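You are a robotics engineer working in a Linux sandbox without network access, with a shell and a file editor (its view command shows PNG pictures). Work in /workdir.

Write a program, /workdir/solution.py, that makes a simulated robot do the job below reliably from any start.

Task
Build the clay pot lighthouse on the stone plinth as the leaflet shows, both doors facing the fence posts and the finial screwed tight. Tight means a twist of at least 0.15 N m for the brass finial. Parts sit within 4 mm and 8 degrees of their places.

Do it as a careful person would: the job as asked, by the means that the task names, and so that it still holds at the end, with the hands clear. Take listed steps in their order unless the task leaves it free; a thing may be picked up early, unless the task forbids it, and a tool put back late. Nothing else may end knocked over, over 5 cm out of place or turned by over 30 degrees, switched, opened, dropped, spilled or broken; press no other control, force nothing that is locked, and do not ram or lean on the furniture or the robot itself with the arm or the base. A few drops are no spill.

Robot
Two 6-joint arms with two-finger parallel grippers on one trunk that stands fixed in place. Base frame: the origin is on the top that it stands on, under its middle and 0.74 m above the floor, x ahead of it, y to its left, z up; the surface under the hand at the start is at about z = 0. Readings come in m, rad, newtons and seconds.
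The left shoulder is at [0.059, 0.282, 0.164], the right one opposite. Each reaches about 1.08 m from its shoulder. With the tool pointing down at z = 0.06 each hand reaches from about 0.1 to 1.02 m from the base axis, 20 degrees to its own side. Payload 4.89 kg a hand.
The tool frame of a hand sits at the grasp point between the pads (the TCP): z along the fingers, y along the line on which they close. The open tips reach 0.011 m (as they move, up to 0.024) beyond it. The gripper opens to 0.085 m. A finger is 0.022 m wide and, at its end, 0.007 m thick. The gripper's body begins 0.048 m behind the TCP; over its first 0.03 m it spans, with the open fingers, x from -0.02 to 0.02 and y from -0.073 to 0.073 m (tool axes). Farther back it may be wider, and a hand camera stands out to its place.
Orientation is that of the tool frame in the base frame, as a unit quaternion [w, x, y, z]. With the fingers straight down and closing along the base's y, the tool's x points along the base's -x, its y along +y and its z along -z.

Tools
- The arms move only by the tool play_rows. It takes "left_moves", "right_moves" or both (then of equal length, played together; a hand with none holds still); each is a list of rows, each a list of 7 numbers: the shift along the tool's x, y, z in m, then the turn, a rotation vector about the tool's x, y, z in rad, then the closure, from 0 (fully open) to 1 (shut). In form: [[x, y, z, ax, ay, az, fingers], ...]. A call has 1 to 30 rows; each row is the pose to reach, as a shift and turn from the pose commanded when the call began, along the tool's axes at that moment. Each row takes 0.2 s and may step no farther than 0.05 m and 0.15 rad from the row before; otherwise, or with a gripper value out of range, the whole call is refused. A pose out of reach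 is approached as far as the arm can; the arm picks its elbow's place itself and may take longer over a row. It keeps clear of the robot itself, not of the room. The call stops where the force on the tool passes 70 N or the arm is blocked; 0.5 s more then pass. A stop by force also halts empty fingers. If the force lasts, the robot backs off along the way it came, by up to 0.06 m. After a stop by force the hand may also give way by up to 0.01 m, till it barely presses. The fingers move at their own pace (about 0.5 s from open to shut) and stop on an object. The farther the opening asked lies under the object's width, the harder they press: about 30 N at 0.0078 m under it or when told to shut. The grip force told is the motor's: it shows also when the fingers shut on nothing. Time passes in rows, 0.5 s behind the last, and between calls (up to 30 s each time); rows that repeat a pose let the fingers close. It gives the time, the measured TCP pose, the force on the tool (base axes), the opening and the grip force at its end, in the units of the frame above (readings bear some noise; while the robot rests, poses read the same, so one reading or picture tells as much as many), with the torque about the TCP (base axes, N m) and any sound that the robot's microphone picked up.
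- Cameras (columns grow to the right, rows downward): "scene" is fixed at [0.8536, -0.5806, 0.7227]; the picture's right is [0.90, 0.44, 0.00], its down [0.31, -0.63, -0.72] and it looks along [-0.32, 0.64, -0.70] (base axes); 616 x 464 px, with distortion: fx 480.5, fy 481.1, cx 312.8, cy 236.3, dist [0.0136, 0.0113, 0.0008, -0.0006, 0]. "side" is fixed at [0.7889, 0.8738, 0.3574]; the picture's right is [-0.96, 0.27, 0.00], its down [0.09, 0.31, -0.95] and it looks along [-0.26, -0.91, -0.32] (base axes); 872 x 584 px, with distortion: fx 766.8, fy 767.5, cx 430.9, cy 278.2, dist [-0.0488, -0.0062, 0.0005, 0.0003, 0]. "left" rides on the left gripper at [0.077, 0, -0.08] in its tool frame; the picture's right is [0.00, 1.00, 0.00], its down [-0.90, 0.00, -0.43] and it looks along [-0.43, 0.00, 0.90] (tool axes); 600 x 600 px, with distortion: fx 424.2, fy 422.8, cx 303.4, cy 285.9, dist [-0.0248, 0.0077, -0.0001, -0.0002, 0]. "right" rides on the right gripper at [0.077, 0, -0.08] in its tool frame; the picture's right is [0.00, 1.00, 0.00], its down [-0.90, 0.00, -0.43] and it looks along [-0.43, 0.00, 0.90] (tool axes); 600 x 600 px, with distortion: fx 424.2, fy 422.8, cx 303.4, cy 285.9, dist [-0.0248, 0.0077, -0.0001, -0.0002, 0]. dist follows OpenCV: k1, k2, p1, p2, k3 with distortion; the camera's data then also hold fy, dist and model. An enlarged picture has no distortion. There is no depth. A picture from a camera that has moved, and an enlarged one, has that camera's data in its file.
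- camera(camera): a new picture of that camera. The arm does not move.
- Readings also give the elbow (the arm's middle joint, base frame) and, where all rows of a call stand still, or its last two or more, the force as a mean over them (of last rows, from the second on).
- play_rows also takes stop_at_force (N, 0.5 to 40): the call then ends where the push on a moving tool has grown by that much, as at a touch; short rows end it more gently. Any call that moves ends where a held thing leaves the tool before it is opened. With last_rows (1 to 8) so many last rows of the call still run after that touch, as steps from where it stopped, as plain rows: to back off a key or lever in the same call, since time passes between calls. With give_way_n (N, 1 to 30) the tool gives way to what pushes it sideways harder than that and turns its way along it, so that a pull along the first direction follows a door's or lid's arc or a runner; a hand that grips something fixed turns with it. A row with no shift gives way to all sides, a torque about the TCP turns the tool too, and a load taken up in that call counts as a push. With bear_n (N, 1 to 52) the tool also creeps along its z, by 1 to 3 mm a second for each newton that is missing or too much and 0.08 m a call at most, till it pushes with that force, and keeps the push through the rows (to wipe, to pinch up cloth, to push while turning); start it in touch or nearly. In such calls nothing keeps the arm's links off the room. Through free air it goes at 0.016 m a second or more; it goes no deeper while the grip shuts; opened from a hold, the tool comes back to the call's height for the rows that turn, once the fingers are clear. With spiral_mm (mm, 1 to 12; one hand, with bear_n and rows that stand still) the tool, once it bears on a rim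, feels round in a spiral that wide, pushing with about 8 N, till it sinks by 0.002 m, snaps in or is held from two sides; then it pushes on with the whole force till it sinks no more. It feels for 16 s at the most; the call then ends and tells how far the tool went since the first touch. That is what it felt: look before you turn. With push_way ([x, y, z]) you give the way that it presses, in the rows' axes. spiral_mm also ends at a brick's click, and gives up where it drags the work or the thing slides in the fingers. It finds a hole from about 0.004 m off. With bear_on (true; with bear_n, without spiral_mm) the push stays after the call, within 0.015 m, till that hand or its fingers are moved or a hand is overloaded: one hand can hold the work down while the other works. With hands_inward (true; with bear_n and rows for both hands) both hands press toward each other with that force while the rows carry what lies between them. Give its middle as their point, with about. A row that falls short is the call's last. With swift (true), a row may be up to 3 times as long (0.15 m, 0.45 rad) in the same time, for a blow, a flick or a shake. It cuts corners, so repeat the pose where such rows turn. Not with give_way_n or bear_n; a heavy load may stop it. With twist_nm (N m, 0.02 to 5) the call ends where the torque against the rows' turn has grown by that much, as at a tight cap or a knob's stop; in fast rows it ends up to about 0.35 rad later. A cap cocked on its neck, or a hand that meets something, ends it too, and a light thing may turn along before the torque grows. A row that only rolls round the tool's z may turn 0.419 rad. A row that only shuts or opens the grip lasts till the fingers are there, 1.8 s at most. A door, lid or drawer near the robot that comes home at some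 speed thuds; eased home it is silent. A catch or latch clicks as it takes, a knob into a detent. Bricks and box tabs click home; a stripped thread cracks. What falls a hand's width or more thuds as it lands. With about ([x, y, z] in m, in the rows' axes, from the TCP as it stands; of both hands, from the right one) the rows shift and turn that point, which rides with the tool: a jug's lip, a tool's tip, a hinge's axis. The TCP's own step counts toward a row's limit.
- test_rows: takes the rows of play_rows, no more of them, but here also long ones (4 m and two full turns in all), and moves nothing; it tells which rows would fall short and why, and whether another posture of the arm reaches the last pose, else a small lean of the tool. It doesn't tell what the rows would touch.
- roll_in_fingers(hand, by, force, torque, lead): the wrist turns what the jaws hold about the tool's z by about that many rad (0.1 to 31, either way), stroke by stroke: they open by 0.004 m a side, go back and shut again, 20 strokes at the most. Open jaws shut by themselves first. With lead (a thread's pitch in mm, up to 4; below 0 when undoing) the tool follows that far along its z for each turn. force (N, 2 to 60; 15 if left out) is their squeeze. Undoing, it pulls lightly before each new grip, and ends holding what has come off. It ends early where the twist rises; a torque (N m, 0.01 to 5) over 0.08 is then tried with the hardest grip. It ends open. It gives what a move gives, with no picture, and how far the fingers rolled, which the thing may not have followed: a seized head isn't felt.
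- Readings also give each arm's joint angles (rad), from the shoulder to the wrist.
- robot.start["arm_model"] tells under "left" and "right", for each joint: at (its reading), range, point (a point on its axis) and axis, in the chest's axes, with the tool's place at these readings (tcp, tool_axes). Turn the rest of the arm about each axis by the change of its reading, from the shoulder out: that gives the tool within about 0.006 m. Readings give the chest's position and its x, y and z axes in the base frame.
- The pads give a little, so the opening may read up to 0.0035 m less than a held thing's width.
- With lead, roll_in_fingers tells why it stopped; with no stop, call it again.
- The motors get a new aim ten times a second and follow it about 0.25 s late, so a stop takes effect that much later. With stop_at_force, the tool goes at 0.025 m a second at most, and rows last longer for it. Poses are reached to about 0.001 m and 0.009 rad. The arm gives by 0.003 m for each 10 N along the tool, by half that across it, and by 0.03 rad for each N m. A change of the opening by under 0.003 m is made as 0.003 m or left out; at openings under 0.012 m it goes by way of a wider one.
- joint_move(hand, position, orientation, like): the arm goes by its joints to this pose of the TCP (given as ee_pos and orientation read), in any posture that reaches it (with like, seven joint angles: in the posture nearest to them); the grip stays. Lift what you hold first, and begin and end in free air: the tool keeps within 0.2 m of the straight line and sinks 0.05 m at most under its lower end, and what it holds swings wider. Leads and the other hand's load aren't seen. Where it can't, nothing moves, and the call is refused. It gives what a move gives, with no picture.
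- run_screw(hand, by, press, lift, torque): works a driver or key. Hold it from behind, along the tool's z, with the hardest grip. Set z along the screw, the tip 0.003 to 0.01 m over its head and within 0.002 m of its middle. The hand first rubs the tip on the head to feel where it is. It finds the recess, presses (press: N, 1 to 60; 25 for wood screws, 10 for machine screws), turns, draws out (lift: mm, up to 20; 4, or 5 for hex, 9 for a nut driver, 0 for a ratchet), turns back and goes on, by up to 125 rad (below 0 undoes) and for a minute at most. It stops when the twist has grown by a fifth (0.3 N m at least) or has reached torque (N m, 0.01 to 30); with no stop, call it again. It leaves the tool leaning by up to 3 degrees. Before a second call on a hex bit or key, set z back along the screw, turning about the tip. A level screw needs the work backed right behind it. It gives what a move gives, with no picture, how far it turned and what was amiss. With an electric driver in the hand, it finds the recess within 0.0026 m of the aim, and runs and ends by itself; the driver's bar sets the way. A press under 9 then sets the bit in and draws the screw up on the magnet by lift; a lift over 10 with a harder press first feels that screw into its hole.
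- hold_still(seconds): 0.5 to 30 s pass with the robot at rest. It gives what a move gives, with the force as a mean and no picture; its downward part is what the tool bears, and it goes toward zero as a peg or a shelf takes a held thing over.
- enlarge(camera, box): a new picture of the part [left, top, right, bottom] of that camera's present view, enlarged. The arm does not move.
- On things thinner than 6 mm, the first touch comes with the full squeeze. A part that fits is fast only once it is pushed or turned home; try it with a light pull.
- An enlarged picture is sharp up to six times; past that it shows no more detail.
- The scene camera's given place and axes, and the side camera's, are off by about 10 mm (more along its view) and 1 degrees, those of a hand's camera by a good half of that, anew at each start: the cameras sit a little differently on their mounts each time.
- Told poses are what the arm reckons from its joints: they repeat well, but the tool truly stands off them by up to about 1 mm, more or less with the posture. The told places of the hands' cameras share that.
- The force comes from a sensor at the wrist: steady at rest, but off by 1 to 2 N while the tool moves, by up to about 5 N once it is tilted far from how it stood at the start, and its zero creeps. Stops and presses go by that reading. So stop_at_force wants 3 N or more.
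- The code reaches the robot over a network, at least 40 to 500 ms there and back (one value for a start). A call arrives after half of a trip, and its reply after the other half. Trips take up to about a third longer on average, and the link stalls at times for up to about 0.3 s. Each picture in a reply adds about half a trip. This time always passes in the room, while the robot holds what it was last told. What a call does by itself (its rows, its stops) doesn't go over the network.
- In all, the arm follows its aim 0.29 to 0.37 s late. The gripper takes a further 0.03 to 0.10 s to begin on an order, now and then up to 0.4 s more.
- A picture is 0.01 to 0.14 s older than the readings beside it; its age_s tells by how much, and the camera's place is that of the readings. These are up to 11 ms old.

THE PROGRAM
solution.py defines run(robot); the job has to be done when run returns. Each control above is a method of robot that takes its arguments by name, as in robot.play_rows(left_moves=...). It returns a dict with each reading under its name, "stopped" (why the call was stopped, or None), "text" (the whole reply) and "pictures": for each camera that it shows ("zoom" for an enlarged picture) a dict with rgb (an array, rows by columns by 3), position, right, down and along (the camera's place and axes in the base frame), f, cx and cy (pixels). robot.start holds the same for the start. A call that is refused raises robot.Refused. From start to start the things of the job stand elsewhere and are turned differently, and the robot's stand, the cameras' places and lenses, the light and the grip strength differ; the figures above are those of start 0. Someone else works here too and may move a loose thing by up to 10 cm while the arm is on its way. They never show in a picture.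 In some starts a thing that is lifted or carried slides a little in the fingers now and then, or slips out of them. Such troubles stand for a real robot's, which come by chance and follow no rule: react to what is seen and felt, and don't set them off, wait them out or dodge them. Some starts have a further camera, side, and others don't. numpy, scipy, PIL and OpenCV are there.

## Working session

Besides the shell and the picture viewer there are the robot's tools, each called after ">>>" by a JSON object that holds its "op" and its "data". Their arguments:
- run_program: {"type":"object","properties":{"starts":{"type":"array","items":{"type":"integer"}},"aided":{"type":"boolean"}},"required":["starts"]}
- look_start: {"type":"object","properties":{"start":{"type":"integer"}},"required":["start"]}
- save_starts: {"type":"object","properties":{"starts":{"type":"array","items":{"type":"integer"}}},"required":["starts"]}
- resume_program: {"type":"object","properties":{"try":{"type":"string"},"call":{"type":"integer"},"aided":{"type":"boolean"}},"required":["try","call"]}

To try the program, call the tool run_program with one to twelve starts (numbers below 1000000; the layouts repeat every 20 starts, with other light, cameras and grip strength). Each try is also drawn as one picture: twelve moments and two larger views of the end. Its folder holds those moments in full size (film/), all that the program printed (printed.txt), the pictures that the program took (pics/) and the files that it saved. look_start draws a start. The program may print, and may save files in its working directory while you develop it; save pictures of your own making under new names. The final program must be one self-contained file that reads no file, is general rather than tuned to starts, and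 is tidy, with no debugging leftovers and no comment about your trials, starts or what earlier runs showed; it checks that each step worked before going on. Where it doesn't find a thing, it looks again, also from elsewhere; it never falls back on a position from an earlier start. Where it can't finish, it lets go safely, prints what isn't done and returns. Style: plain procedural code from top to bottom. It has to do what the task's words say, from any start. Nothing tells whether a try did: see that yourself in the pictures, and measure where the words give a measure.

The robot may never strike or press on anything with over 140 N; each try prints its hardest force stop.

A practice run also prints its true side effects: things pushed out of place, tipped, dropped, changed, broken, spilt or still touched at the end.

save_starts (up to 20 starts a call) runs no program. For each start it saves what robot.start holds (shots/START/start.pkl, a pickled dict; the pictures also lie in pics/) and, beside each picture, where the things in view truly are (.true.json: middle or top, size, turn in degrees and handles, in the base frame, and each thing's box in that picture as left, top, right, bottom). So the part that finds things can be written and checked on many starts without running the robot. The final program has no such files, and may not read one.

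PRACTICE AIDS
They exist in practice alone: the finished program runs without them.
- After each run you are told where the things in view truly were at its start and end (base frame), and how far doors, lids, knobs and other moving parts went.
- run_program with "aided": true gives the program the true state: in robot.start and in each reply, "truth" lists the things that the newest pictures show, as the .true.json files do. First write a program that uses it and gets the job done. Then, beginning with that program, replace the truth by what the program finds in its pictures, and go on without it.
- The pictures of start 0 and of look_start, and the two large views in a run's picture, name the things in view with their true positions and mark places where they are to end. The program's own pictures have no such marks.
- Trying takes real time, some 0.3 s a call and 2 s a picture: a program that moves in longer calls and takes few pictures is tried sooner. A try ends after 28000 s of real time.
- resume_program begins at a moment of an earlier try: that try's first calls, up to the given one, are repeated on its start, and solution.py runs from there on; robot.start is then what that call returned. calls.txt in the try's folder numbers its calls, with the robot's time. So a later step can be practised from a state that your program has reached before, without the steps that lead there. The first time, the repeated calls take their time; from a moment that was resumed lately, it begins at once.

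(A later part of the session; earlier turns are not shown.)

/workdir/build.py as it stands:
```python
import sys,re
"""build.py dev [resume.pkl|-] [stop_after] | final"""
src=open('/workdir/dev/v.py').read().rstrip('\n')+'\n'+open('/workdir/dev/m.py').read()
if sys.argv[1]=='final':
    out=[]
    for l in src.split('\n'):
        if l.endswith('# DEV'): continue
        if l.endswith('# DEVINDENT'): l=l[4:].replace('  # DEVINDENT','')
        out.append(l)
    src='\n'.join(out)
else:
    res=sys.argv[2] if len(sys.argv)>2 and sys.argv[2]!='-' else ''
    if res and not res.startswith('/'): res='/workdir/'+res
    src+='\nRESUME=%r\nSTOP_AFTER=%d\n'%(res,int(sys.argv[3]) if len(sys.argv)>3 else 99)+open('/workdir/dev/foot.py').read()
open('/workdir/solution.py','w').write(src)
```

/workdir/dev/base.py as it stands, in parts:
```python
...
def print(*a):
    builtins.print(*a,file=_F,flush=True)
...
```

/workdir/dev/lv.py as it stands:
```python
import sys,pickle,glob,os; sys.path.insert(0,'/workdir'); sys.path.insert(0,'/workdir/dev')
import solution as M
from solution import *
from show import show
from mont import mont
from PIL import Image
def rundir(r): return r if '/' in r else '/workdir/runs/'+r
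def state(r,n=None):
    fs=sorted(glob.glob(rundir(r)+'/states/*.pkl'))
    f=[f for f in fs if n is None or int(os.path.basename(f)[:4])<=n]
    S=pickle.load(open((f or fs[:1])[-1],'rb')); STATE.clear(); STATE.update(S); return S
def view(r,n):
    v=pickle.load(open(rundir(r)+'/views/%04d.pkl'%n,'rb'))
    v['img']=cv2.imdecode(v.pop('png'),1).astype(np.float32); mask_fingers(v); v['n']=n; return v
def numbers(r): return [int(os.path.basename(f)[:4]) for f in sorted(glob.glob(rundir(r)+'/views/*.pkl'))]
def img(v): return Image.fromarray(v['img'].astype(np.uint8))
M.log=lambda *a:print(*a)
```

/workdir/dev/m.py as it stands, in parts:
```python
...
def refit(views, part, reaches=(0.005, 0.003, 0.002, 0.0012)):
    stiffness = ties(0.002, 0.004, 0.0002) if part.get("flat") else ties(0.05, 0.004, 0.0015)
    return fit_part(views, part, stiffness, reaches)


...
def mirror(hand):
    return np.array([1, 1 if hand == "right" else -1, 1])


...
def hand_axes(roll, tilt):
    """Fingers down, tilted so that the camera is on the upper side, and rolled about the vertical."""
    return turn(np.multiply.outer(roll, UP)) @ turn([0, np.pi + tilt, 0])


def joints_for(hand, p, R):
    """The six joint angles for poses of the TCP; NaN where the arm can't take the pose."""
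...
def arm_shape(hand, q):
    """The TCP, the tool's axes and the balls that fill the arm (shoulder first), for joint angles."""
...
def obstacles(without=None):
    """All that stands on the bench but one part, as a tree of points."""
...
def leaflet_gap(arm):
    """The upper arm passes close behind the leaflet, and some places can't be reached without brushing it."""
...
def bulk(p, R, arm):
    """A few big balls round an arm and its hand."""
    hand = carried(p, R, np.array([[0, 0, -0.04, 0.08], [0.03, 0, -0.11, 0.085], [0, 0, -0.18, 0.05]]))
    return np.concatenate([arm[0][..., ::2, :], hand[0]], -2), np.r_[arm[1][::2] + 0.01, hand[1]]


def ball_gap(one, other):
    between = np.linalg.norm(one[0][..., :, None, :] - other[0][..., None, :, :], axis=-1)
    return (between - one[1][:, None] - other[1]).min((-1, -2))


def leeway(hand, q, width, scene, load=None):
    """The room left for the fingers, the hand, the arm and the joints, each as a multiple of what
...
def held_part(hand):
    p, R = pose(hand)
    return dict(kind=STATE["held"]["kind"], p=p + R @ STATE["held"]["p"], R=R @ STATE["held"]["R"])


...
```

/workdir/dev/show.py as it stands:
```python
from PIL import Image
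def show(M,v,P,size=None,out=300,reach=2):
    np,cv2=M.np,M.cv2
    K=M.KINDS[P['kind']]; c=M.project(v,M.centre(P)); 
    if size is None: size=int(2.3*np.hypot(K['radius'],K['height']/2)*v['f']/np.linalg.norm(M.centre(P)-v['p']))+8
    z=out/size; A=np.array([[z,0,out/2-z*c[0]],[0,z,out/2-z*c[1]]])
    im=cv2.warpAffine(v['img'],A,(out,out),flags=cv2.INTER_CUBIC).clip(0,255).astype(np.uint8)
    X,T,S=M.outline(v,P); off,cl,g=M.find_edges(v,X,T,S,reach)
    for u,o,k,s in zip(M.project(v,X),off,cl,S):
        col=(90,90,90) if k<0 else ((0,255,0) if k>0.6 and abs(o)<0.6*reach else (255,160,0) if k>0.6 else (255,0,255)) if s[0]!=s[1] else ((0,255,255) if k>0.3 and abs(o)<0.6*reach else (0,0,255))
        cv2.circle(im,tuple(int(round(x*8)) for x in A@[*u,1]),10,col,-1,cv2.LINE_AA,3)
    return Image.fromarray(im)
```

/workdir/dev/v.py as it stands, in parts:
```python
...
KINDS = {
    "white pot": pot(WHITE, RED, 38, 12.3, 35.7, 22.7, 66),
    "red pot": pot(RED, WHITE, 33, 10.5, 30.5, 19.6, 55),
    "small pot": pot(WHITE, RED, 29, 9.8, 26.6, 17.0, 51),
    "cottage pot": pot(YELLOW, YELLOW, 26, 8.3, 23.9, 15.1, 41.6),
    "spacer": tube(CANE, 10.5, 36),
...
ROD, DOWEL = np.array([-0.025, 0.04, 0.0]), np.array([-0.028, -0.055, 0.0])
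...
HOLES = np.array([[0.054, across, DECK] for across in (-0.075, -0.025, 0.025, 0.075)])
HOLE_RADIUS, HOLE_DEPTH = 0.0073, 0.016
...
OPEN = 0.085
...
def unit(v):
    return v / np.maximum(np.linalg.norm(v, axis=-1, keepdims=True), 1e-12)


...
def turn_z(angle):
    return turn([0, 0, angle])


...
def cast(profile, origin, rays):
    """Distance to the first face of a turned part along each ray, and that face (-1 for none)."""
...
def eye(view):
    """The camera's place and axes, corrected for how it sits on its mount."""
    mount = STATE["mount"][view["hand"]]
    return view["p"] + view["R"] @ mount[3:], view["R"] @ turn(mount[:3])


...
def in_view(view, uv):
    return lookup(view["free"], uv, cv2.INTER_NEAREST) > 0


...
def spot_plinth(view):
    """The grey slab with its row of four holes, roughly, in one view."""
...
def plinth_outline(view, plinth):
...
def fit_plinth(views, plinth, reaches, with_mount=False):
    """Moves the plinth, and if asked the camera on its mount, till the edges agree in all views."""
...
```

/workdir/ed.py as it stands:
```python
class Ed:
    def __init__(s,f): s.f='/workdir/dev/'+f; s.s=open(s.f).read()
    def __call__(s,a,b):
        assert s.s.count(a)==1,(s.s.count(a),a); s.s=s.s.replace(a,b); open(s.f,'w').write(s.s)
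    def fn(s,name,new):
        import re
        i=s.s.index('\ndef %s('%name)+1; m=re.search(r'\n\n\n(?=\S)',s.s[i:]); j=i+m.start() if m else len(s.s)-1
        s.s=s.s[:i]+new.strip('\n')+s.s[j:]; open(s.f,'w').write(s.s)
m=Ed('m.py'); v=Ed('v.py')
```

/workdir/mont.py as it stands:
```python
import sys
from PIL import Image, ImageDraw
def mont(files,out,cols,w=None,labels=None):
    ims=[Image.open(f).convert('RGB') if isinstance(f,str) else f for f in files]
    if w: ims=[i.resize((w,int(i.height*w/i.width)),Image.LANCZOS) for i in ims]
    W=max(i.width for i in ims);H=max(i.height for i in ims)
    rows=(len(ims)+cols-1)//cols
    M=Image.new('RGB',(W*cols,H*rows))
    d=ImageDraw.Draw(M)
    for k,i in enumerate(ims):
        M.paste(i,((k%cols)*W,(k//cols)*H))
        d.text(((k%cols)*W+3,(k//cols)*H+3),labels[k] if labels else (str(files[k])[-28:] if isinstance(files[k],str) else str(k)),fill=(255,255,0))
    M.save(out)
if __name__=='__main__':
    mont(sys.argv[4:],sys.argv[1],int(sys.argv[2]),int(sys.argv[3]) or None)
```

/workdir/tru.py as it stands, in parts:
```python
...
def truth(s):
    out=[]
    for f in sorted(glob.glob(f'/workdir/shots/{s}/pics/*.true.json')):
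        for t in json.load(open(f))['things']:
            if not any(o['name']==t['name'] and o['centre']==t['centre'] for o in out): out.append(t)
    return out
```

```bash
cd /workdir; python3 build.py dev; tail -3 runs/010_start7/moves.txt | cut -c1-200; tail -2 runs/010_start10/moves.txt | cut -c1-200; cat > /tmp/a.py <<'E'
import sys; sys.path.insert(0,'/workdir/dev')
from lv import *
for r in ('010_start7','010_start10'):
    S=state(r)
    ns=numbers(r); vs=[view(r,n) for n in ns]
    _,middle,yaw=max((spot_plinth(v) for v in vs[4:6]),key=lambda s:s[0])
    above=np.r_[(middle+turn_z(yaw)@ROD)[:2],0.33]; print(above, ns, S['idle'])
    for roll in np.radians([-90,30,150]):
        q=joints_for('right',above,hand_axes(roll,0)); p,R,arm=arm_shape('right',q)
        print(np.round(q,2), leeway('right',q[None],OPEN,obstacles()), ball_gap(bulk(p,R,arm),bulk(*arm_shape('left',S['idle']['left'])))*1000)
E
python3 /tmp/a.py
```

```text
9 14.4 play_rows right 6 [ 617.1 -119.7  370.3] F [-0.2, -0.6, 0.2] T [0.08, -0.05, 0.0] w 0.0852 0.0 [0.281, 0.305, 0.0, 1.157, 1.464, 1.573, 0.283] None
11 16.9 play_rows right 5 [ 487.9 -160.9  401.4] F [-0.1, -0.3, -0.1] T [0.03, -0.05, -0.01] w 0.0852 0.0 [0.237, 0.166, 0.0, 1.204, 1.065, 1.501, 0.229] None
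13 19.3 play_rows right 5 [524.7 -29.6 387.7] F [0.2, -0.4, 0.2] T [0.04, -0.02, -0.01] w 0.0852 0.1 [0.419, 0.45, 0.0, 0.862, 0.991, 1.429, 0.393] None
19 31.3 play_rows right 5 [ 488.9 -160.7  400.7] F [0.1, -1.5, -0.8] T [0.24, 0.05, -0.07] w 0.0852 0.1 [0.234, 0.168, 0.0, 1.204, 1.065, 1.492, 0.229] None
21 33.9 play_rows right 5 [524.6 -28.9 388.4] F [1.0, -1.9, -0.4] T [0.27, 0.14, -0.09] w 0.0852 0.1 [0.419, 0.454, 0.0, 0.857, 0.986, 1.429, 0.393] None
[0.4 0.1 0.3] [4, 6, 8, 10, 12, 14] {'right': array([0.3, 0.1, 1.5, 1.7, 1.6, 0.3]), 'left': array([-0. , -0.4,  1.5,  1.1,  1.6, -0. ])}
[0.8 0.4 1.1 1.5 1.6 2.3] [[  9.5   5.4  -1.6   8.1 100. ]] 15.859926751690983
[0.8 0.4 1.1 1.5 1.6 0.2] [[  9.5   5.4  -0.3  10.8 100. ]] 42.03377889938284
[ 0.8  0.4  1.1  1.5  1.6 -1.9] [[  9.5   5.4  -0.   10.8 100. ]] 47.2114335708536
[0.4 0.1 0.3] [12, 14, 16, 18, 20, 22] {'right': array([0. , 0.3, 1.5, 1.7, 1.6, 0. ]), 'left': array([-0. , -0.4,  1.5,  1.1,  1.6, -0. ])}
[0.8 0.3 1.3 1.6 1.6 2.4] [[  9.5   5.4  -2.4   7.3 100. ]] -0.9487028044453394
[0.8 0.3 1.3 1.6 1.6 0.3] [[  9.5   5.4  -0.9  12.3 100. ]] 30.820095905752616
[ 0.8  0.3  1.3  1.6  1.6 -1.8] [[  9.5   5.4  -0.9  12.3 100. ]] 30.820095905752616
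```

View /workdir/runs/011_start0/film.png

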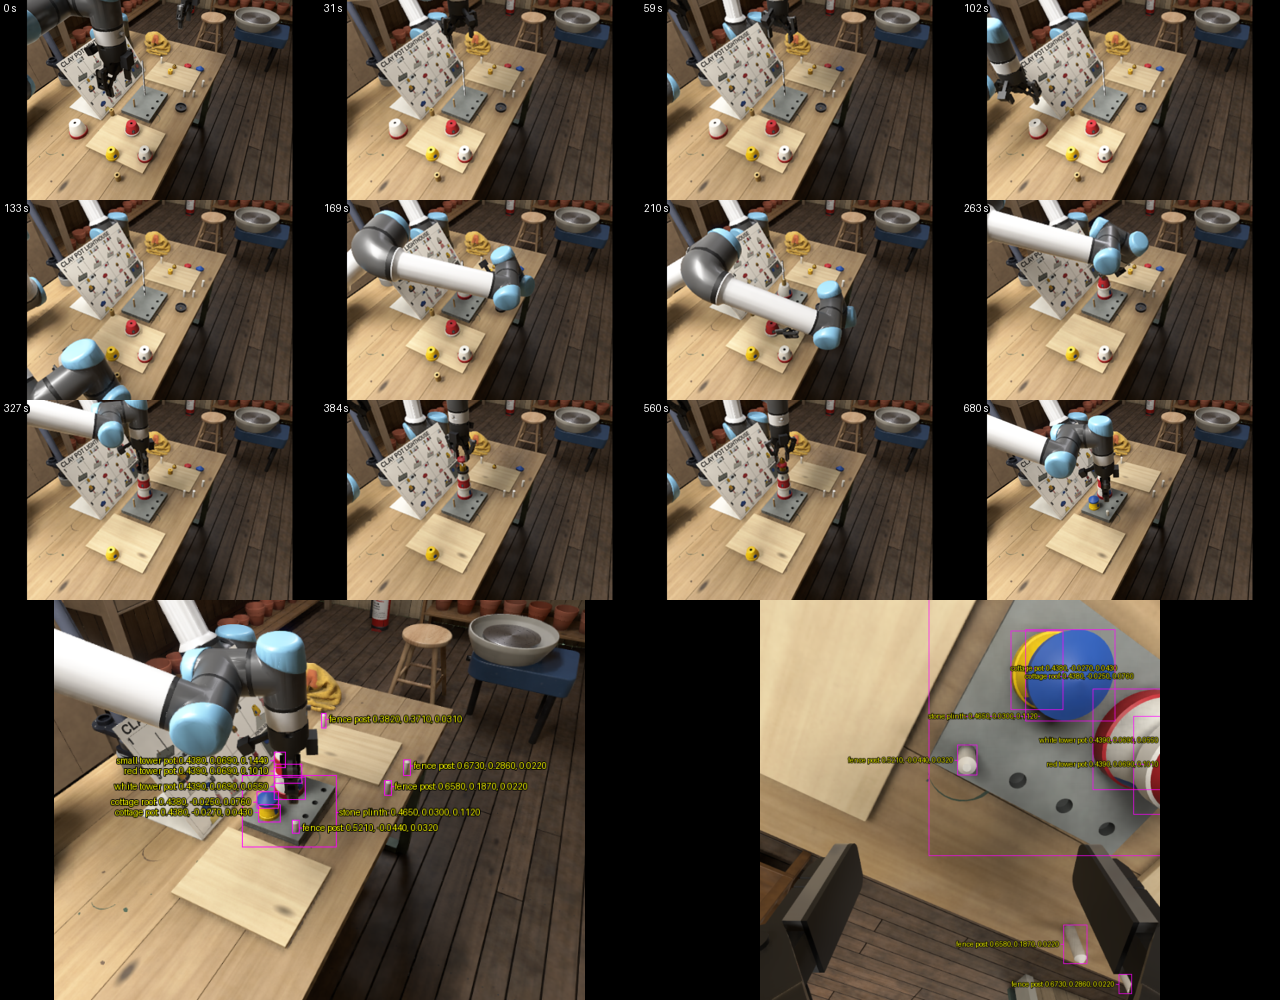

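```bash
cd /workdir; cat > /tmp/a.py <<'E'
import sys; sys.path.insert(0,'/workdir/dev')
from lv import *
from tru import truth
np.set_printoptions(precision=2)
for s in range(20):
    T=truth(s)
    T=T if isinstance(T,list) else list(T.values())
    print(s,[ (t['middle'],t.get('turned',t.get('turn'))) for t in T if 'plinth' in str(t.get('name',''))], end='; ')
print()
S=state('010_start0')
for park,tilt,roll in [((0.35,0.29,0.49),0,0),((0.30,0.29,0.52),0,0),((0.26,0.29,0.52),0,0),((0.26,0.29,0.56),0,0),((0.22,0.29,0.56),0,0),((0.26,0.29,0.56),0,np.pi/2),((0.28,0.31,0.56),0,0)]:
    qi=joints_for('left',np.array(park),hand_axes(roll,tilt)); B=bulk(*arm_shape('left',qi))
    g=[]
    for x in (0.39,0.43,0.47):
      for y in (0.06,0.13):
        q=joints_for('right',np.array([x,y,0.33]),hand_axes(np.radians([-90,30,150]),0)); g.append(ball_gap(bulk(*arm_shape('right',q)),B).min()*1000)
    print(park,roll,qi,np.round(g),leeway('left',qi[None],OPEN,obstacles()), leaflet_gap(arm_shape('left',qi)[2]))
E
cat tru.py; python3 /tmp/a.py
```

```text
import json,glob,os
def truth(s):
    out=[]
    for f in sorted(glob.glob(f'/workdir/shots/{s}/pics/*.true.json')):
        for t in json.load(open(f))['things']:
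            if not any(o['name']==t['name'] and o['centre']==t['centre'] for o in out): out.append(t)
    return outTraceback (most recent call last):
  File "/tmp/a.py", line 8, in <module>
    print(s,[ (t['middle'],t.get('turned',t.get('turn'))) for t in T if 'plinth' in str(t.get('name',''))], end='; ')
               ~^^^^^^^^^^
KeyError: 'middle'
```

```bash
cd /workdir; sed -i "s/(t\['middle'\],t.get('turned',t.get('turn')))/(t['centre'][:2],[v for k,v in t.items() if 'turn' in k or 'yaw' in k])/" /tmp/a.py; python3 /tmp/a.py
```

```text
0 [([0.466, 0.029], [91.0])]; 1 [([0.466, -0.014], [82.0])]; 2 [([0.446, 0.014], [86.0])]; 3 [([0.442, 0.01], [95.0])]; 4 [([0.47, -0.017], [91.0])]; 5 [([0.463, 0.018], [94.0])]; 6 [([0.449, -0.017], [83.0])]; 7 [([0.462, 0.087], [98.0])]; 8 [([0.473, 0.061], [75.0])]; 9 [([0.46, 0.013], [77.0])]; 10 [([0.404, 0.084], [97.0])]; 11 [([0.46, 0.0], [90.0])]; 12 [([0.46, 0.019], [101.0])]; 13 [([0.444, 0.055], [96.0])]; 14 [([0.468, -0.012], [76.0])]; 15 [([0.455, 0.097], [89.0])]; 16 [([0.473, 0.005], [79.0])]; 17 [([0.474, 0.075], [87.0])]; 18 [([0.463, 0.104], [93.0])]; 19 [([0.457, 0.058], [82.0])]; 
(0.35, 0.29, 0.49) 0 [-0.01 -0.39  1.5   1.11  1.57 -0.01] [58. -2. 68. 12. 85. 33.] [[  9.5    5.37   3.25   9.95 100.  ]] 0.08801182156914425
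(0.3, 0.29, 0.52) 0 [-0.02 -0.46  1.44  0.98  1.57 -0.02] [ 85.  33. 102.  55. 124.  80.] [[  9.5    5.37   3.25   9.38 100.  ]] 0.08760910485536116
(0.26, 0.29, 0.52) 0 [-0.02 -0.54  1.47  0.93  1.57 -0.02] [102.  55. 124.  80. 149. 110.] [[  9.5    5.37   3.25   8.4  100.  ]] 0.08713947554908635
(0.26, 0.29, 0.56) 0 [-0.02 -0.48  1.32  0.84  1.57 -0.02] [122.  70. 142.  97. 166. 127.] [[  9.5    5.37   3.25   9.15 100.  ]] 0.08713947554908635
(0.22, 0.29, 0.56) 0 [-0.03 -0.55  1.34  0.79  1.57 -0.03] [142.  97. 166. 127. 193. 152.] [[  9.5    5.37   3.25   8.25 100.  ]] 0.0864288569408721
(0.26, 0.29, 0.56) 1.5707963267948966 [-0.02 -0.48  1.32  0.84  1.57  1.55] [115.  65. 137.  92. 163. 118.] [[  9.5    5.37   3.25   9.15 100.  ]] 0.08713947554908641
(0.28, 0.31, 0.56) 0 [-0.11 -0.46  1.32  0.85  1.57 -0.11] [128.  75. 146.  98. 167. 125.] [[  9.5    5.37   3.25   8.72 100.  ]] 0.07435333002528391
```

```bash
cd /workdir; cat > /tmp/e.py <<'E'
import sys; sys.path.insert(0,'/workdir')
from ed import *
m("np.array([0.35, -0.29, 0.49]) * mirror(hand)","np.array([0.27, -0.29, 0.56]) * mirror(hand)")
m("idle - 0.04]","idle - 0.01]")
v("HOLE_RADIUS, HOLE_DEPTH = 0.0073, 0.016","HOLE_RADIUS, HOLE_DEPTH = 0.0073, 0.012")
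v('''def find_edges(view, points, tangents, sides, reach):''','''def hidden(view, points):
    """Which points the view's screening parts hide or nearly hide."""
    place, behind = eye(view)[0], np.zeros(len(points), bool)
    for part in view["screens"]:
        profile, origin = KINDS[part["kind"]]["profile"], (place - part["p"]) @ part["R"]
        rays = (points - place) @ part["R"]
        behind |= cast(profile + [0.0007, 0], origin, unit(rays))[0] < np.linalg.norm(rays, axis=1) - 0.003
    return behind


def find_edges(view, points, tangents, sides, reach):''')
v('''clear = np.where(in_view(view, uv), agree''','''clear = np.where(in_view(view, uv) & ~hidden(view, points), agree''')
v("tool=(tcp, tool), width=width)","tool=(tcp, tool), width=width, screens=[])")
E
python3 /tmp/e.py; python3 build.py dev; sed -i "s/mask_fingers(v); v\['n'\]=n/mask_fingers(v); v.setdefault('screens',[]); v['n']=n/" dev/lv.py; cat > /tmp/a.py <<'E'
import sys; sys.path.insert(0,'/workdir/dev')
from lv import *
np.set_printoptions(precision=1,suppress=True)
for r in ('010_start0','010_start2'):
    for f in sorted(glob.glob(rundir(r)+'/states/*hover.pkl')):
        n=int(os.path.basename(f)[:4]); S=state(r,n); v=view(r,n); h=v['hand']
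        v['screens']=S['built']+[held_part(h)]
        P=S['plinth'][h]; Q=fit_plinth([v],P,(6,4,3,2,2))
        d=lambda pl:(Q['p']+Q['R']@pl-P['p']-P['R']@pl)[:2]*1000
        pts,tan,sd=plinth_outline(v,Q); cl=find_edges(v,pts,tan,sd,2)[1]
        print(r,n,h,S['held']['kind'],'rod',d(ROD),'dowel',d(DOWEL),'hole',d(HOLES[0]),'%.2f'%Q['score'],(cl[:120]>=0).sum(),(cl[120:184]>=0).sum(),(cl[184:]>=0).sum())
E
python3 /tmp/a.py
```

```text
010_start0 55 right white pot rod [0. 0.] dowel [0. 0.] hole [-0.  0.] 0.00 0 0 0
010_start0 71 right white pot rod [ 0.9 -0.1] dowel [-0.  -0.1] hole [-0.2 -0.9] 0.15 6 0 0
010_start0 92 right spacer rod [-0.2 -0.1] dowel [-1.9 -0. ] hole [-2.3 -1.5] 0.08 2 0 91
010_start0 112 right red pot rod [ 0.7 -0.2] dowel [ 0.2 -0.2] hole [ 0.2 -0.6] 0.25 10 0 0
010_start0 131 right spacer rod [0.3 0. ] dowel [0.3 0. ] hole [0.3 0. ] 1.00 45 16 16
010_start0 151 right small pot rod [ 0.3 -0.4] dowel [ 0.2 -0.4] hole [ 0.2 -0.4] 0.50 14 6 0
010_start0 171 right saucer rod [0.1 0.1] dowel [0.  0.1] hole [0. 0.] 0.98 88 55 83
010_start0 191 left bead rod [ 0.3 -0.1] dowel [ 0.3 -0.1] hole [ 0.3 -0.1] 0.96 98 64 36
010_start0 209 left lantern roof rod [-0.2  0. ] dowel [-0.3  0. ] hole [-0.3  0. ] 0.93 85 64 9
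010_start0 246 left finial rod [0.1 0.4] dowel [0.1 0.4] hole [0.  0.4] 0.99 92 48 77
010_start0 265 right cottage pot rod [-0.3  0.7] dowel [0.  0.7] hole [0.1 1. ] 0.38 16 0 0
010_start0 286 left cottage roof rod [-0.4  0.7] dowel [0.1 0.6] hole [0.1 1.1] 0.95 61 25 0
010_start0 311 right post rod [-0.8  0.8] dowel [-0.3  0.8] hole [-0.2  1.3] 0.98 47 59 0
010_start2 72 right white pot rod [ 0.5 -0.5] dowel [ 0.5 -0.5] hole [ 0.5 -0.5] 0.82 12 22 0
010_start2 92 right spacer rod [0.  0.6] dowel [6.  0.1] hole [7.4 5.2] 0.03 1 0 92
010_start2 114 right red pot rod [0.7 0.1] dowel [1.  0.1] hole [1.1 0.3] 0.22 9 0 0
010_start2 133 right spacer rod [-0.1  0.2] dowel [ 6.9 -0.3] hole [8.7 5.7] 0.03 1 0 64
010_start2 152 right small pot rod [ 5.9 -0.8] dowel [ 6.3 -0.9] hole [ 6.4 -0.6] 0.32 13 0 0
010_start2 173 left saucer rod [-0.1  0.3] dowel [-0.2  0.3] hole [-0.2  0.2] 0.99 97 48 83
010_start2 192 left bead rod [-0.3  0.1] dowel [-0.3  0.1] hole [-0.3  0.1] 1.00 85 52 102
010_start2 211 left lantern roof rod [-0.2  0.3] dowel [-0.2  0.3] hole [-0.2  0.3] 0.99 83 48 78
010_start2 230 left finial rod [-0.1  0.3] dowel [-0.1  0.3] hole [-0.2  0.2] 1.00 82 52 80
010_start2 249 right cottage pot rod [-0.8  0.3] dowel [-0.7  0.3] hole [-0.6  0.4] 0.98 72 64 14
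010_start2 268 right cottage roof rod [-0.4  0.7] dowel [-0.2  0.6] hole [-0.2  0.8] 0.94 79 19 0
```

```bash
cd /workdir; cat > /tmp/a.py <<'E'
import sys; sys.path.insert(0,'/workdir/dev')
from lv import *
ims=[]
for r,n in (('010_start0',311),('010_start2',286)):
    S=state(r,n if r[-1]=='0' else None); v=view(r,n); H=v['held']; p,R=v['tool']
    P=dict(kind='post',p=p+R@H['p'],R=R@H['R'])
    ims.append(show(M,v,P,out=450,reach=3))
    v0=view(r,n-4); p,R=v0['tool']; P=dict(kind='post',p=p+R@H['p'],R=R@H['R'])
    ims.append(show(M,v0,P,out=450,reach=3))
for r,n in (('010_start0',71),('010_start0',112),('010_start0',151),('010_start0',265)):
    S=state(r,n); v=view(r,n); H=v['held']; p,R=v['tool']
    ims.append(show(M,v,dict(kind=H['kind'],p=p+R@H['p'],R=R@H['R']),out=450,reach=3))
mont(ims,'/tmp/m.png',4)
E
python3 /tmp/a.py
```

```text
(no output)
```

View /tmp/m.png

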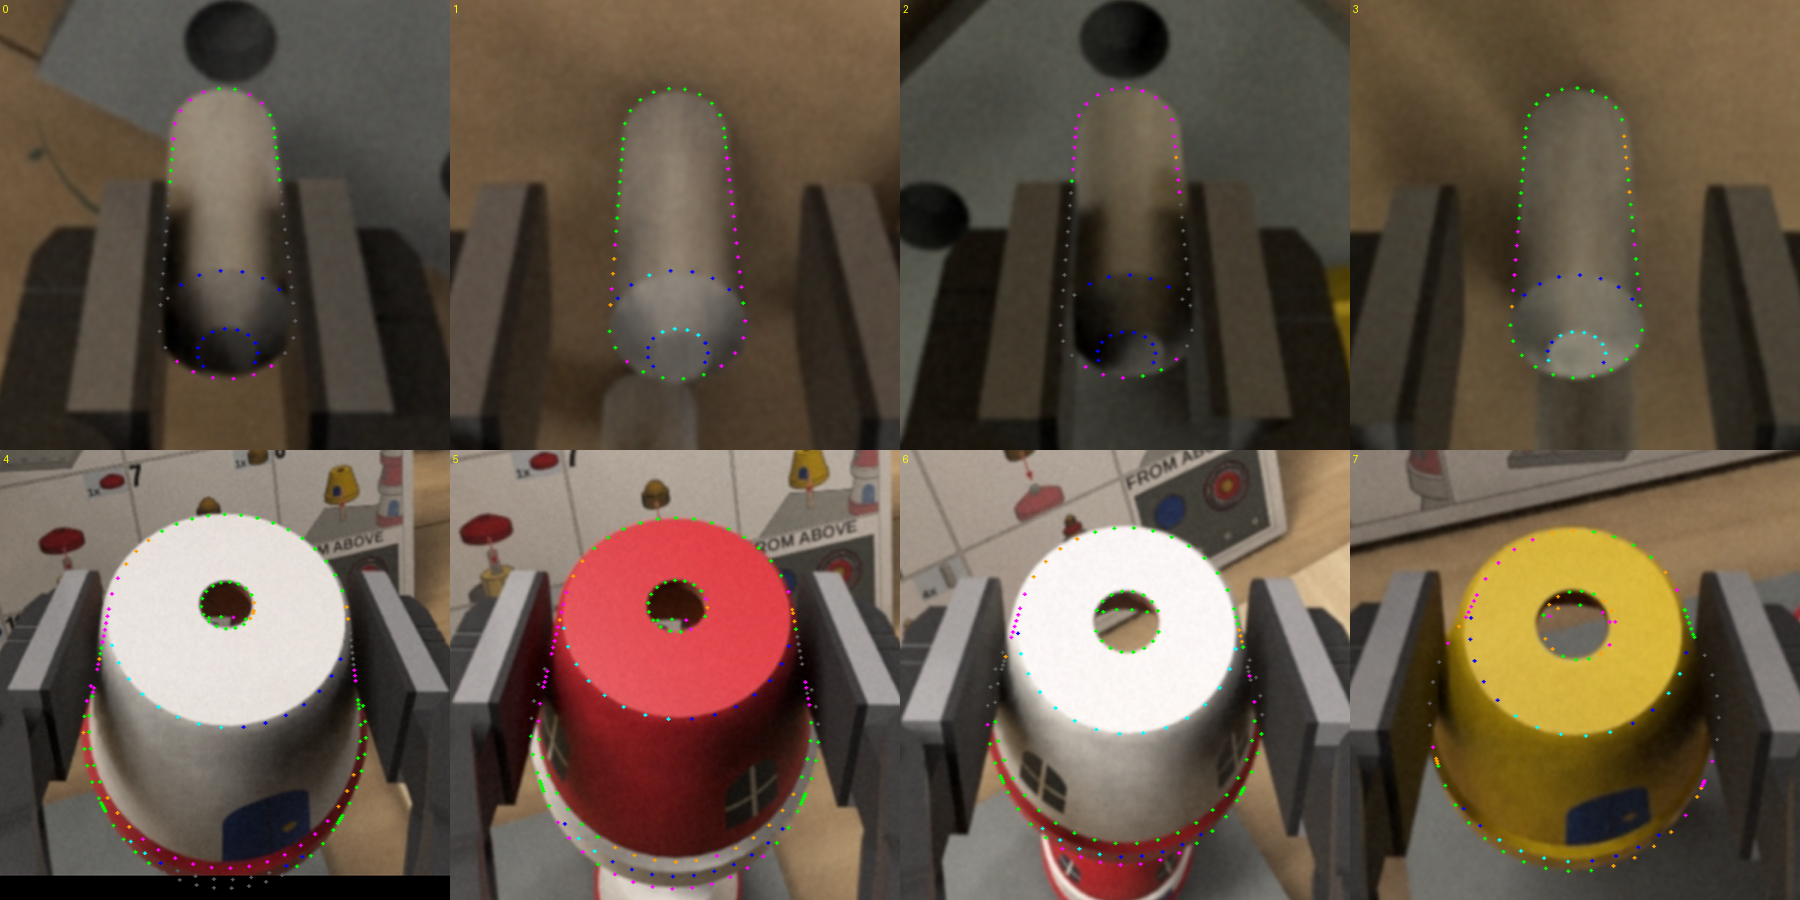

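```bash
cd /workdir; cat > /tmp/a.py <<'E'
import sys; sys.path.insert(0,'/workdir/dev')
from lv import *
ims=[]
r='010_start0'
for n,kind in ((63,'white pot'),(105,'red pot'),(143,'small pot'),(257,'cottage pot'),(47,'white pot'),(124,'spacer'),(221,'finial'),(202,'lantern roof')):
    S=state(r,n); v=view(r,n)
    c=[p for p in S['loose'] if p['kind']==kind]; P=min(c,key=lambda p:np.linalg.norm(p['p']-v['tool'][0]))
    P=refit([v],P); print(kind,P['score'])
    ims.append(show(M,v,P,out=480,reach=3))
mont(ims,'/tmp/m.png',4)
E
python3 /tmp/a.py
```

```text
Traceback (most recent call last):
  File "/tmp/a.py", line 7, in <module>
    c=[p for p in S['loose'] if p['kind']==kind]; P=min(c,key=lambda p:np.linalg.norm(p['p']-v['tool'][0]))
                                                    ~~~^^^^^^^^^^^^^^^^^^^^^^^^^^^^^^^^^^^^^^^^^^^^^^^^^^^^
ValueError: min() iterable argument is empty
```

View /tmp/m.png

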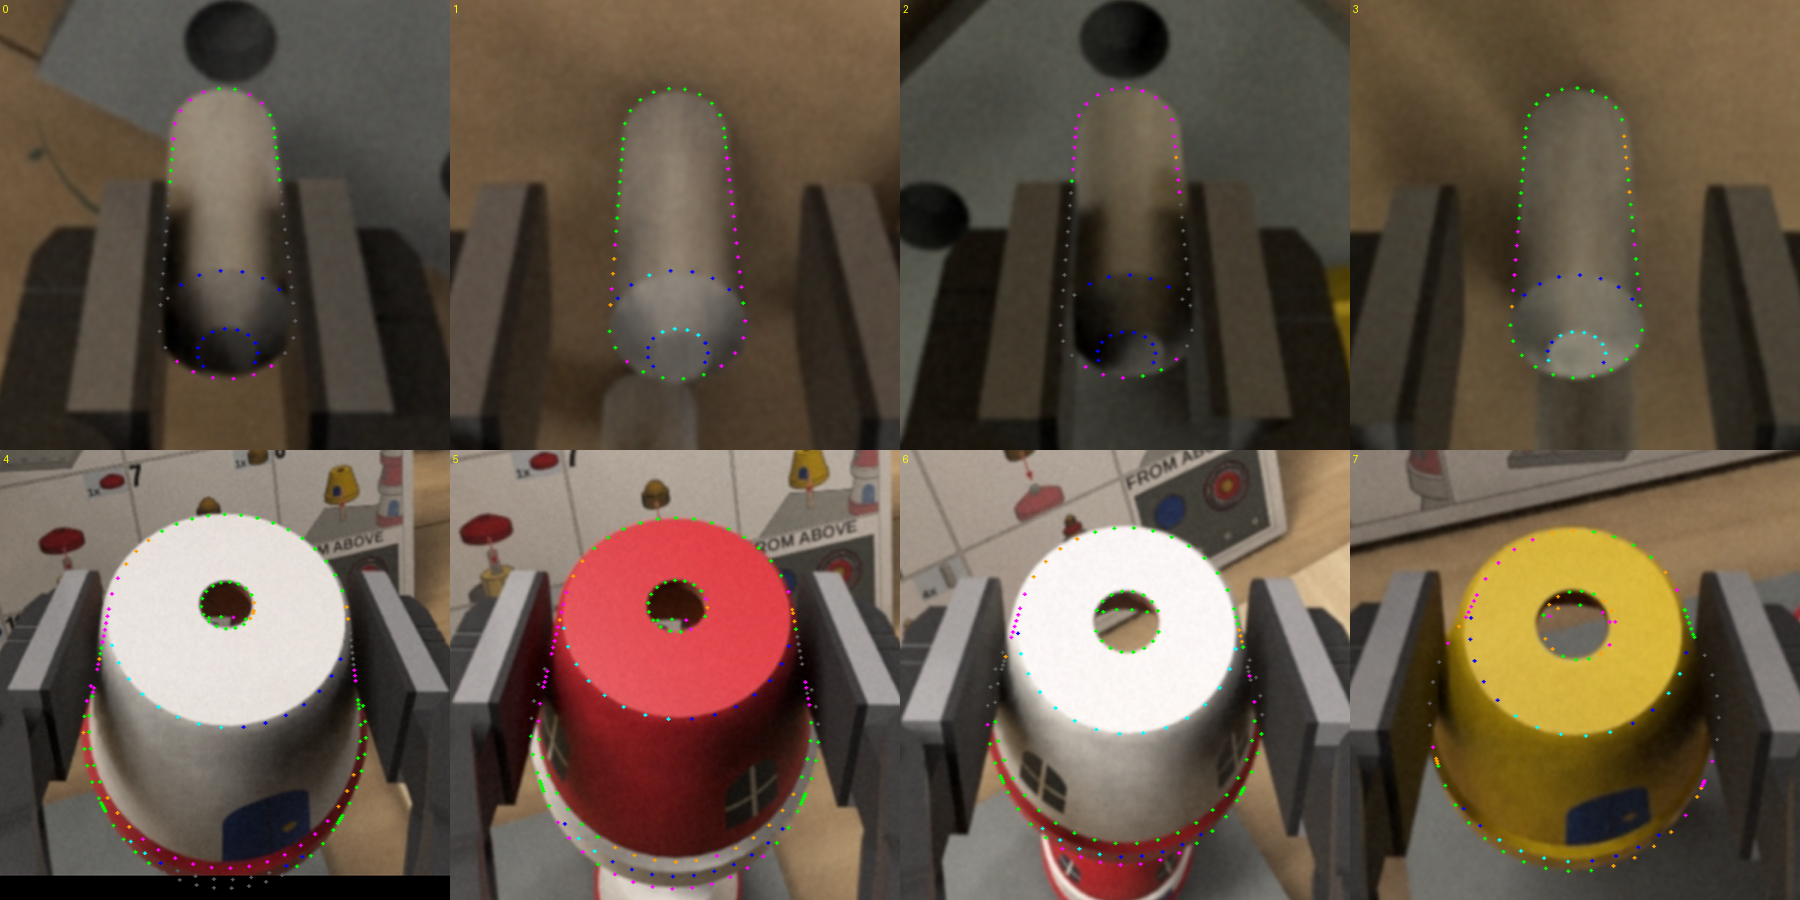

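```bash
cd /workdir; sed -i "s/(63,'white pot'),//; s/(47,'white pot')/(47,'white pot'),(183,'bead')/" /tmp/a.py; sed -i 's/out=480/out=400/' /tmp/a.py; python3 /tmp/a.py && echo ok
```

```text
red pot 0.8125547766685486
small pot 0.9229305982589722
cottage pot 0.9146341681480408
white pot 0.920634925365448
bead 0.8748936653137207
spacer 0.5237815976142883
finial 0.9854562282562256
lantern roof 0.8295878171920776
ok
```

View /tmp/m.png

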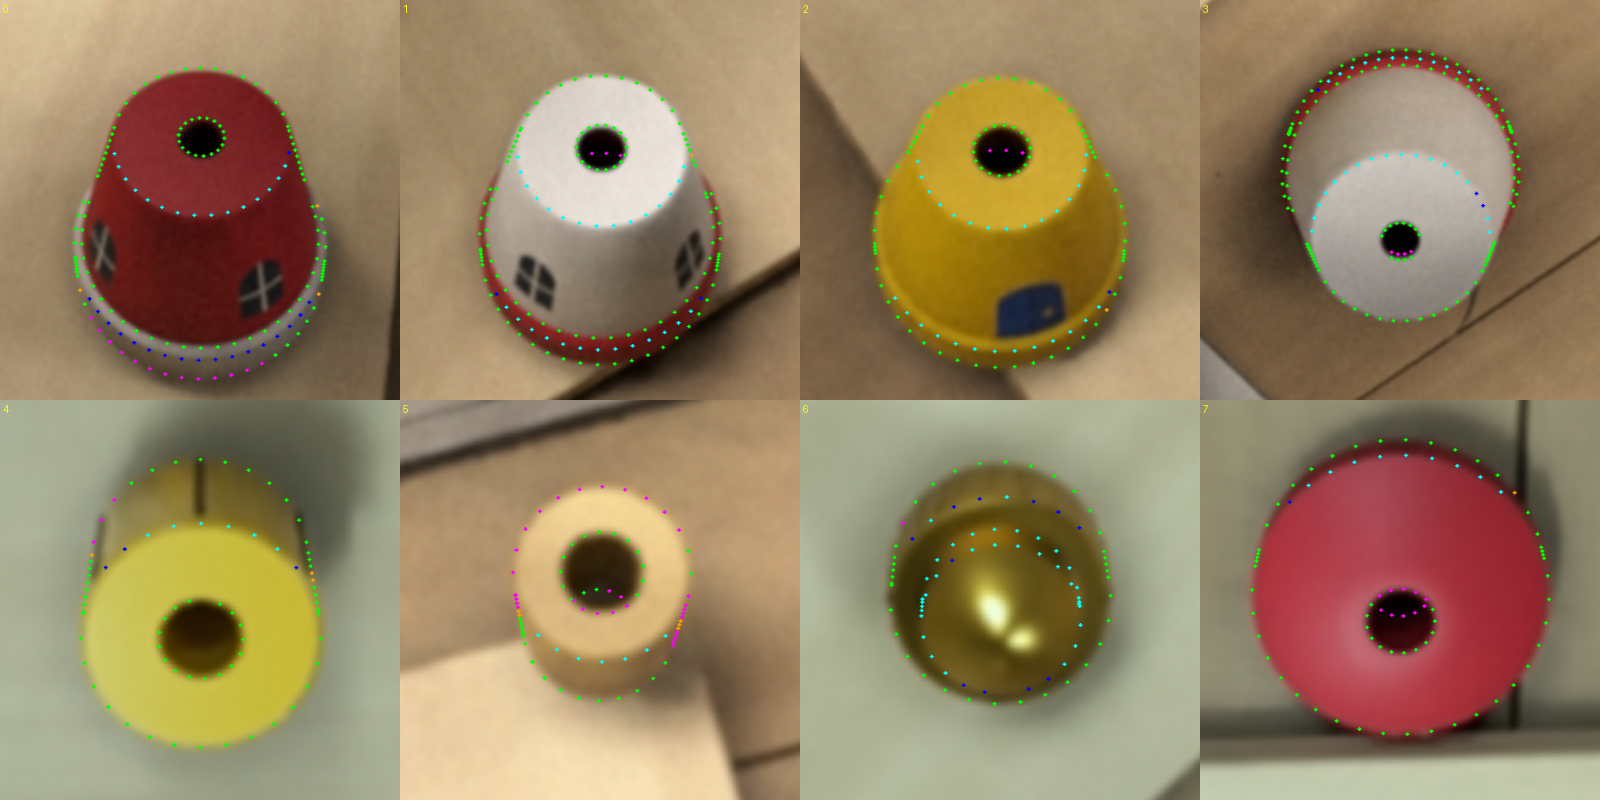

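```bash
cd /workdir; grep -A8 "gripped 23\|gripped 24" runs/010_start2/trace.txt | cut -c1-150 | head -12; grep -E "rolled|strokes|placed finial" runs/010_start2/trace.txt; grep roll_in runs/010_start[02]/moves.txt | cut -c1-200;  sed -n '/^4[6-9] /p' runs/010_start2/moves.txt | cut -c1-250; sed -n '/^22[5-7] /p' runs/010_start0/moves.txt | cut -c1-250; cat dev/t_det.py | head -30
```

```text
 227  406.3 gripped 23.900000000000002 23.995006276540956
 230  411.6 held tight [-0.1 -0.2 -0.1] [-0.1 -0.1  0. ] 0.91 y 0.13
 230  411.6 held loose [-0.5 -0.2  0.3] [-1.1  1.6  0. ] 0.91 y 0.04
 231  413.3 lower 12.3 [ 0.  -0.  12.7] [ 0.9 -0.3 -0.1]
 232  415.4 lower 5.3 [-0.2  0.6  8. ] [0.5 0.3 0.3]
 233  479.5 n force: [-0.32, -0.22, -0.24]
left_wrist_torque: [0.06, 0.0, -0.01]
left_width: 0.036
left_grasp_force: 0.1
fingers rolled: 19.897
strokes: 7
fingers rolled: 9.442
strokes: 6
 238  539.7 placed finial [-0.1 -0.2 -0.1] lean 0.3 score 0.71
runs/010_start0/moves.txt:249 507.6 roll_in_fingers left 0 [439.1  69.1 245.1] F [0.3, -0.3, 0.4] T [0.04, 0.05, -0.01] w 0.0355 0.1 [0.478, 0.044, 0.0, 1.791, 1.84, 1.559, -2.738] None
runs/010_start0/moves.txt:250 560.1 roll_in_fingers left 0 [439.   69.2 242.4] F [0.8, 0.0, 0.3] T [-0.01, 0.12, -0.02] w 0.0355 0.0 [0.478, 0.037, 0.0, 1.81, 1.868, 1.557, -0.257] the twist at the wr
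runs/010_start2/moves.txt:233 479.5 roll_in_fingers left 0 [423.7  55.7 245.4] F [0.0, -0.4, -0.1] T [0.06, 0.0, -0.01] w 0.036 0.1 [0.518, 0.047, 0.0, 1.782, 1.819, 1.564, -2.7] None
runs/010_start2/moves.txt:234 535.8 roll_in_fingers left 0 [424.1  55.6 243. ] F [0.0, 0.3, -0.2] T [-0.04, 0.0, -0.01] w 0.0364 0.0 [0.517, 0.044, 0.0, 1.794, 1.838, 1.559, -0.229] the twist at the w
46 96.5 play_rows right 9 [ 299.9 -303.7   55.1] F [-1.5, 1.0, 0.0] T [-0.07, -0.04, 0.2] w 0.0741 0.0 [0.353, 0.344, 0.0, 2.119, 1.484, 2.032, -0.295] None
48 98.4 play_rows right 1 [ 300.  -303.5   55.3] F [-1.1, 0.9, 0.1] T [-0.08, 0.01, 0.16] w 0.0596 30.4 [0.353, 0.342, 0.0, 2.119, 1.484, 2.032, -0.297] None
49 100.0 play_rows right 4 [ 299.9 -303.6  105.2] F [-1.3, 1.2, -0.9] T [-0.18, 0.04, 0.18] w 0.0136 2.9 [0.354, 0.246, 0.0, 2.077, 1.34, 2.033, -0.293] stopped in row 4 (right hand): the held thing left the tool; the commanded pose is now the measur
225 405.5 play_rows left 1 [470.9 362.3  36.6] F [0.5, -0.4, 1.1] T [0.03, 0.12, -0.02] w 0.0233 30.4 [-0.185, 0.119, 0.0, 2.354, 2.473, 1.578, 0.597] None
226 407.0 play_rows left 4 [470.8 362.5  85.7] F [0.2, 0.1, -0.1] T [-0.03, 0.03, -0.02] w 0.0233 29.4 [-0.185, 0.002, 0.0, 2.299, 2.3, 1.578, 0.595] None
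227 408.1 play_rows left 15 [471.2 362.9 158. ] F [0.5, 0.1, -0.6] T [-0.01, 0.09, -0.01] w 0.0 23.2 [-0.187, -0.124, 0.0, 2.189, 2.07, 1.578, 0.595] stopped in row 3 (left hand): the held thing left the tool; the commanded pose is now the measured o
import sys,pickle,time,os; sys.path.insert(0,'dev')
from v import *
from tru import truth
from PIL import Image
from mont import mont
np.set_printoptions(precision=1,suppress=True,linewidth=200)
NAME={'white tower pot':'white pot','red tower pot':'red pot','small tower pot':'small pot','cottage pot':'cottage pot','cane spacer':'spacer','lantern bead':'bead','gallery saucer':'saucer','lantern roof':'lantern roof','cottage roof':'cottage roof','brass finial':'finial','fence post':'post'}
def load(s,redo=False):
    st,L=pickle.load(open(f'runs/008_start{s}/log.pkl','rb'))
    fn=f'dev/state{s}.pkl'; cached=os.path.exists(fn) and not redo
    STATE['mount']=dict(left=np.zeros(6),right=np.zeros(6))
    if cached: STATE.update(pickle.load(open(fn,'rb')))
    V=[make_view(p,p['hand'],p['tool'][0],p['width']) for p in L]
    if not cached:
        t=time.time()
        for h in('right','left'):
            U=[v for v in V if v['hand']==h]
            STATE['wood'][h]=wood_colour(U); STATE['plinth'][h]=calibrate(U[1:])
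        t1=time.time()
        map_bench(V[:4]+V[7:11],STATE['plinth']['right']); pickle.dump(STATE,open(fn,'wb'))
        print('times %.1f %.1f'%(t1-t,time.time()-t1),end=' ')
    return V,[dict(t,kind=NAME[t['name']]) for t in truth(s) if t['name'] in NAME]
if __name__=='__main__':
  C2=pickle.load(open('dev/cal2.pkl','rb')); ims=[]
  for s in map(int,sys.argv[1:]):
    V,T=load(s,'REDO' in os.environ); V=V[:4]+V[7:11]; t0=time.time()
    if 'CAL' in os.environ: print('start',s,[(h,round(STATE['plinth'][h]['score'],2),(STATE['plinth'][h]['p']-C2[s,h][2]['p'])[:2]*1000,(STATE['mount'][h]-C2[s,h][0])*1000) for h in('right','left')])
    if 'CAL' in os.environ: print('   leaflet %.2f'%STATE['leaflet']['score'],STATE['leaflet']['p']*1000,np.degrees(rotvec(STATE['leaflet']['R'])[2]).round(),'boards',[(round(b['score'],2),b['p'][:2]*1000,np.degrees(rotvec(b['R'])[2]).round().item()) for b in STATE['boards']],len(STATE['rag']))
    F=find_parts(V,ORDER,[],(0.15,0.8,-0.56,0.7)); o=''
    for P in F:
```

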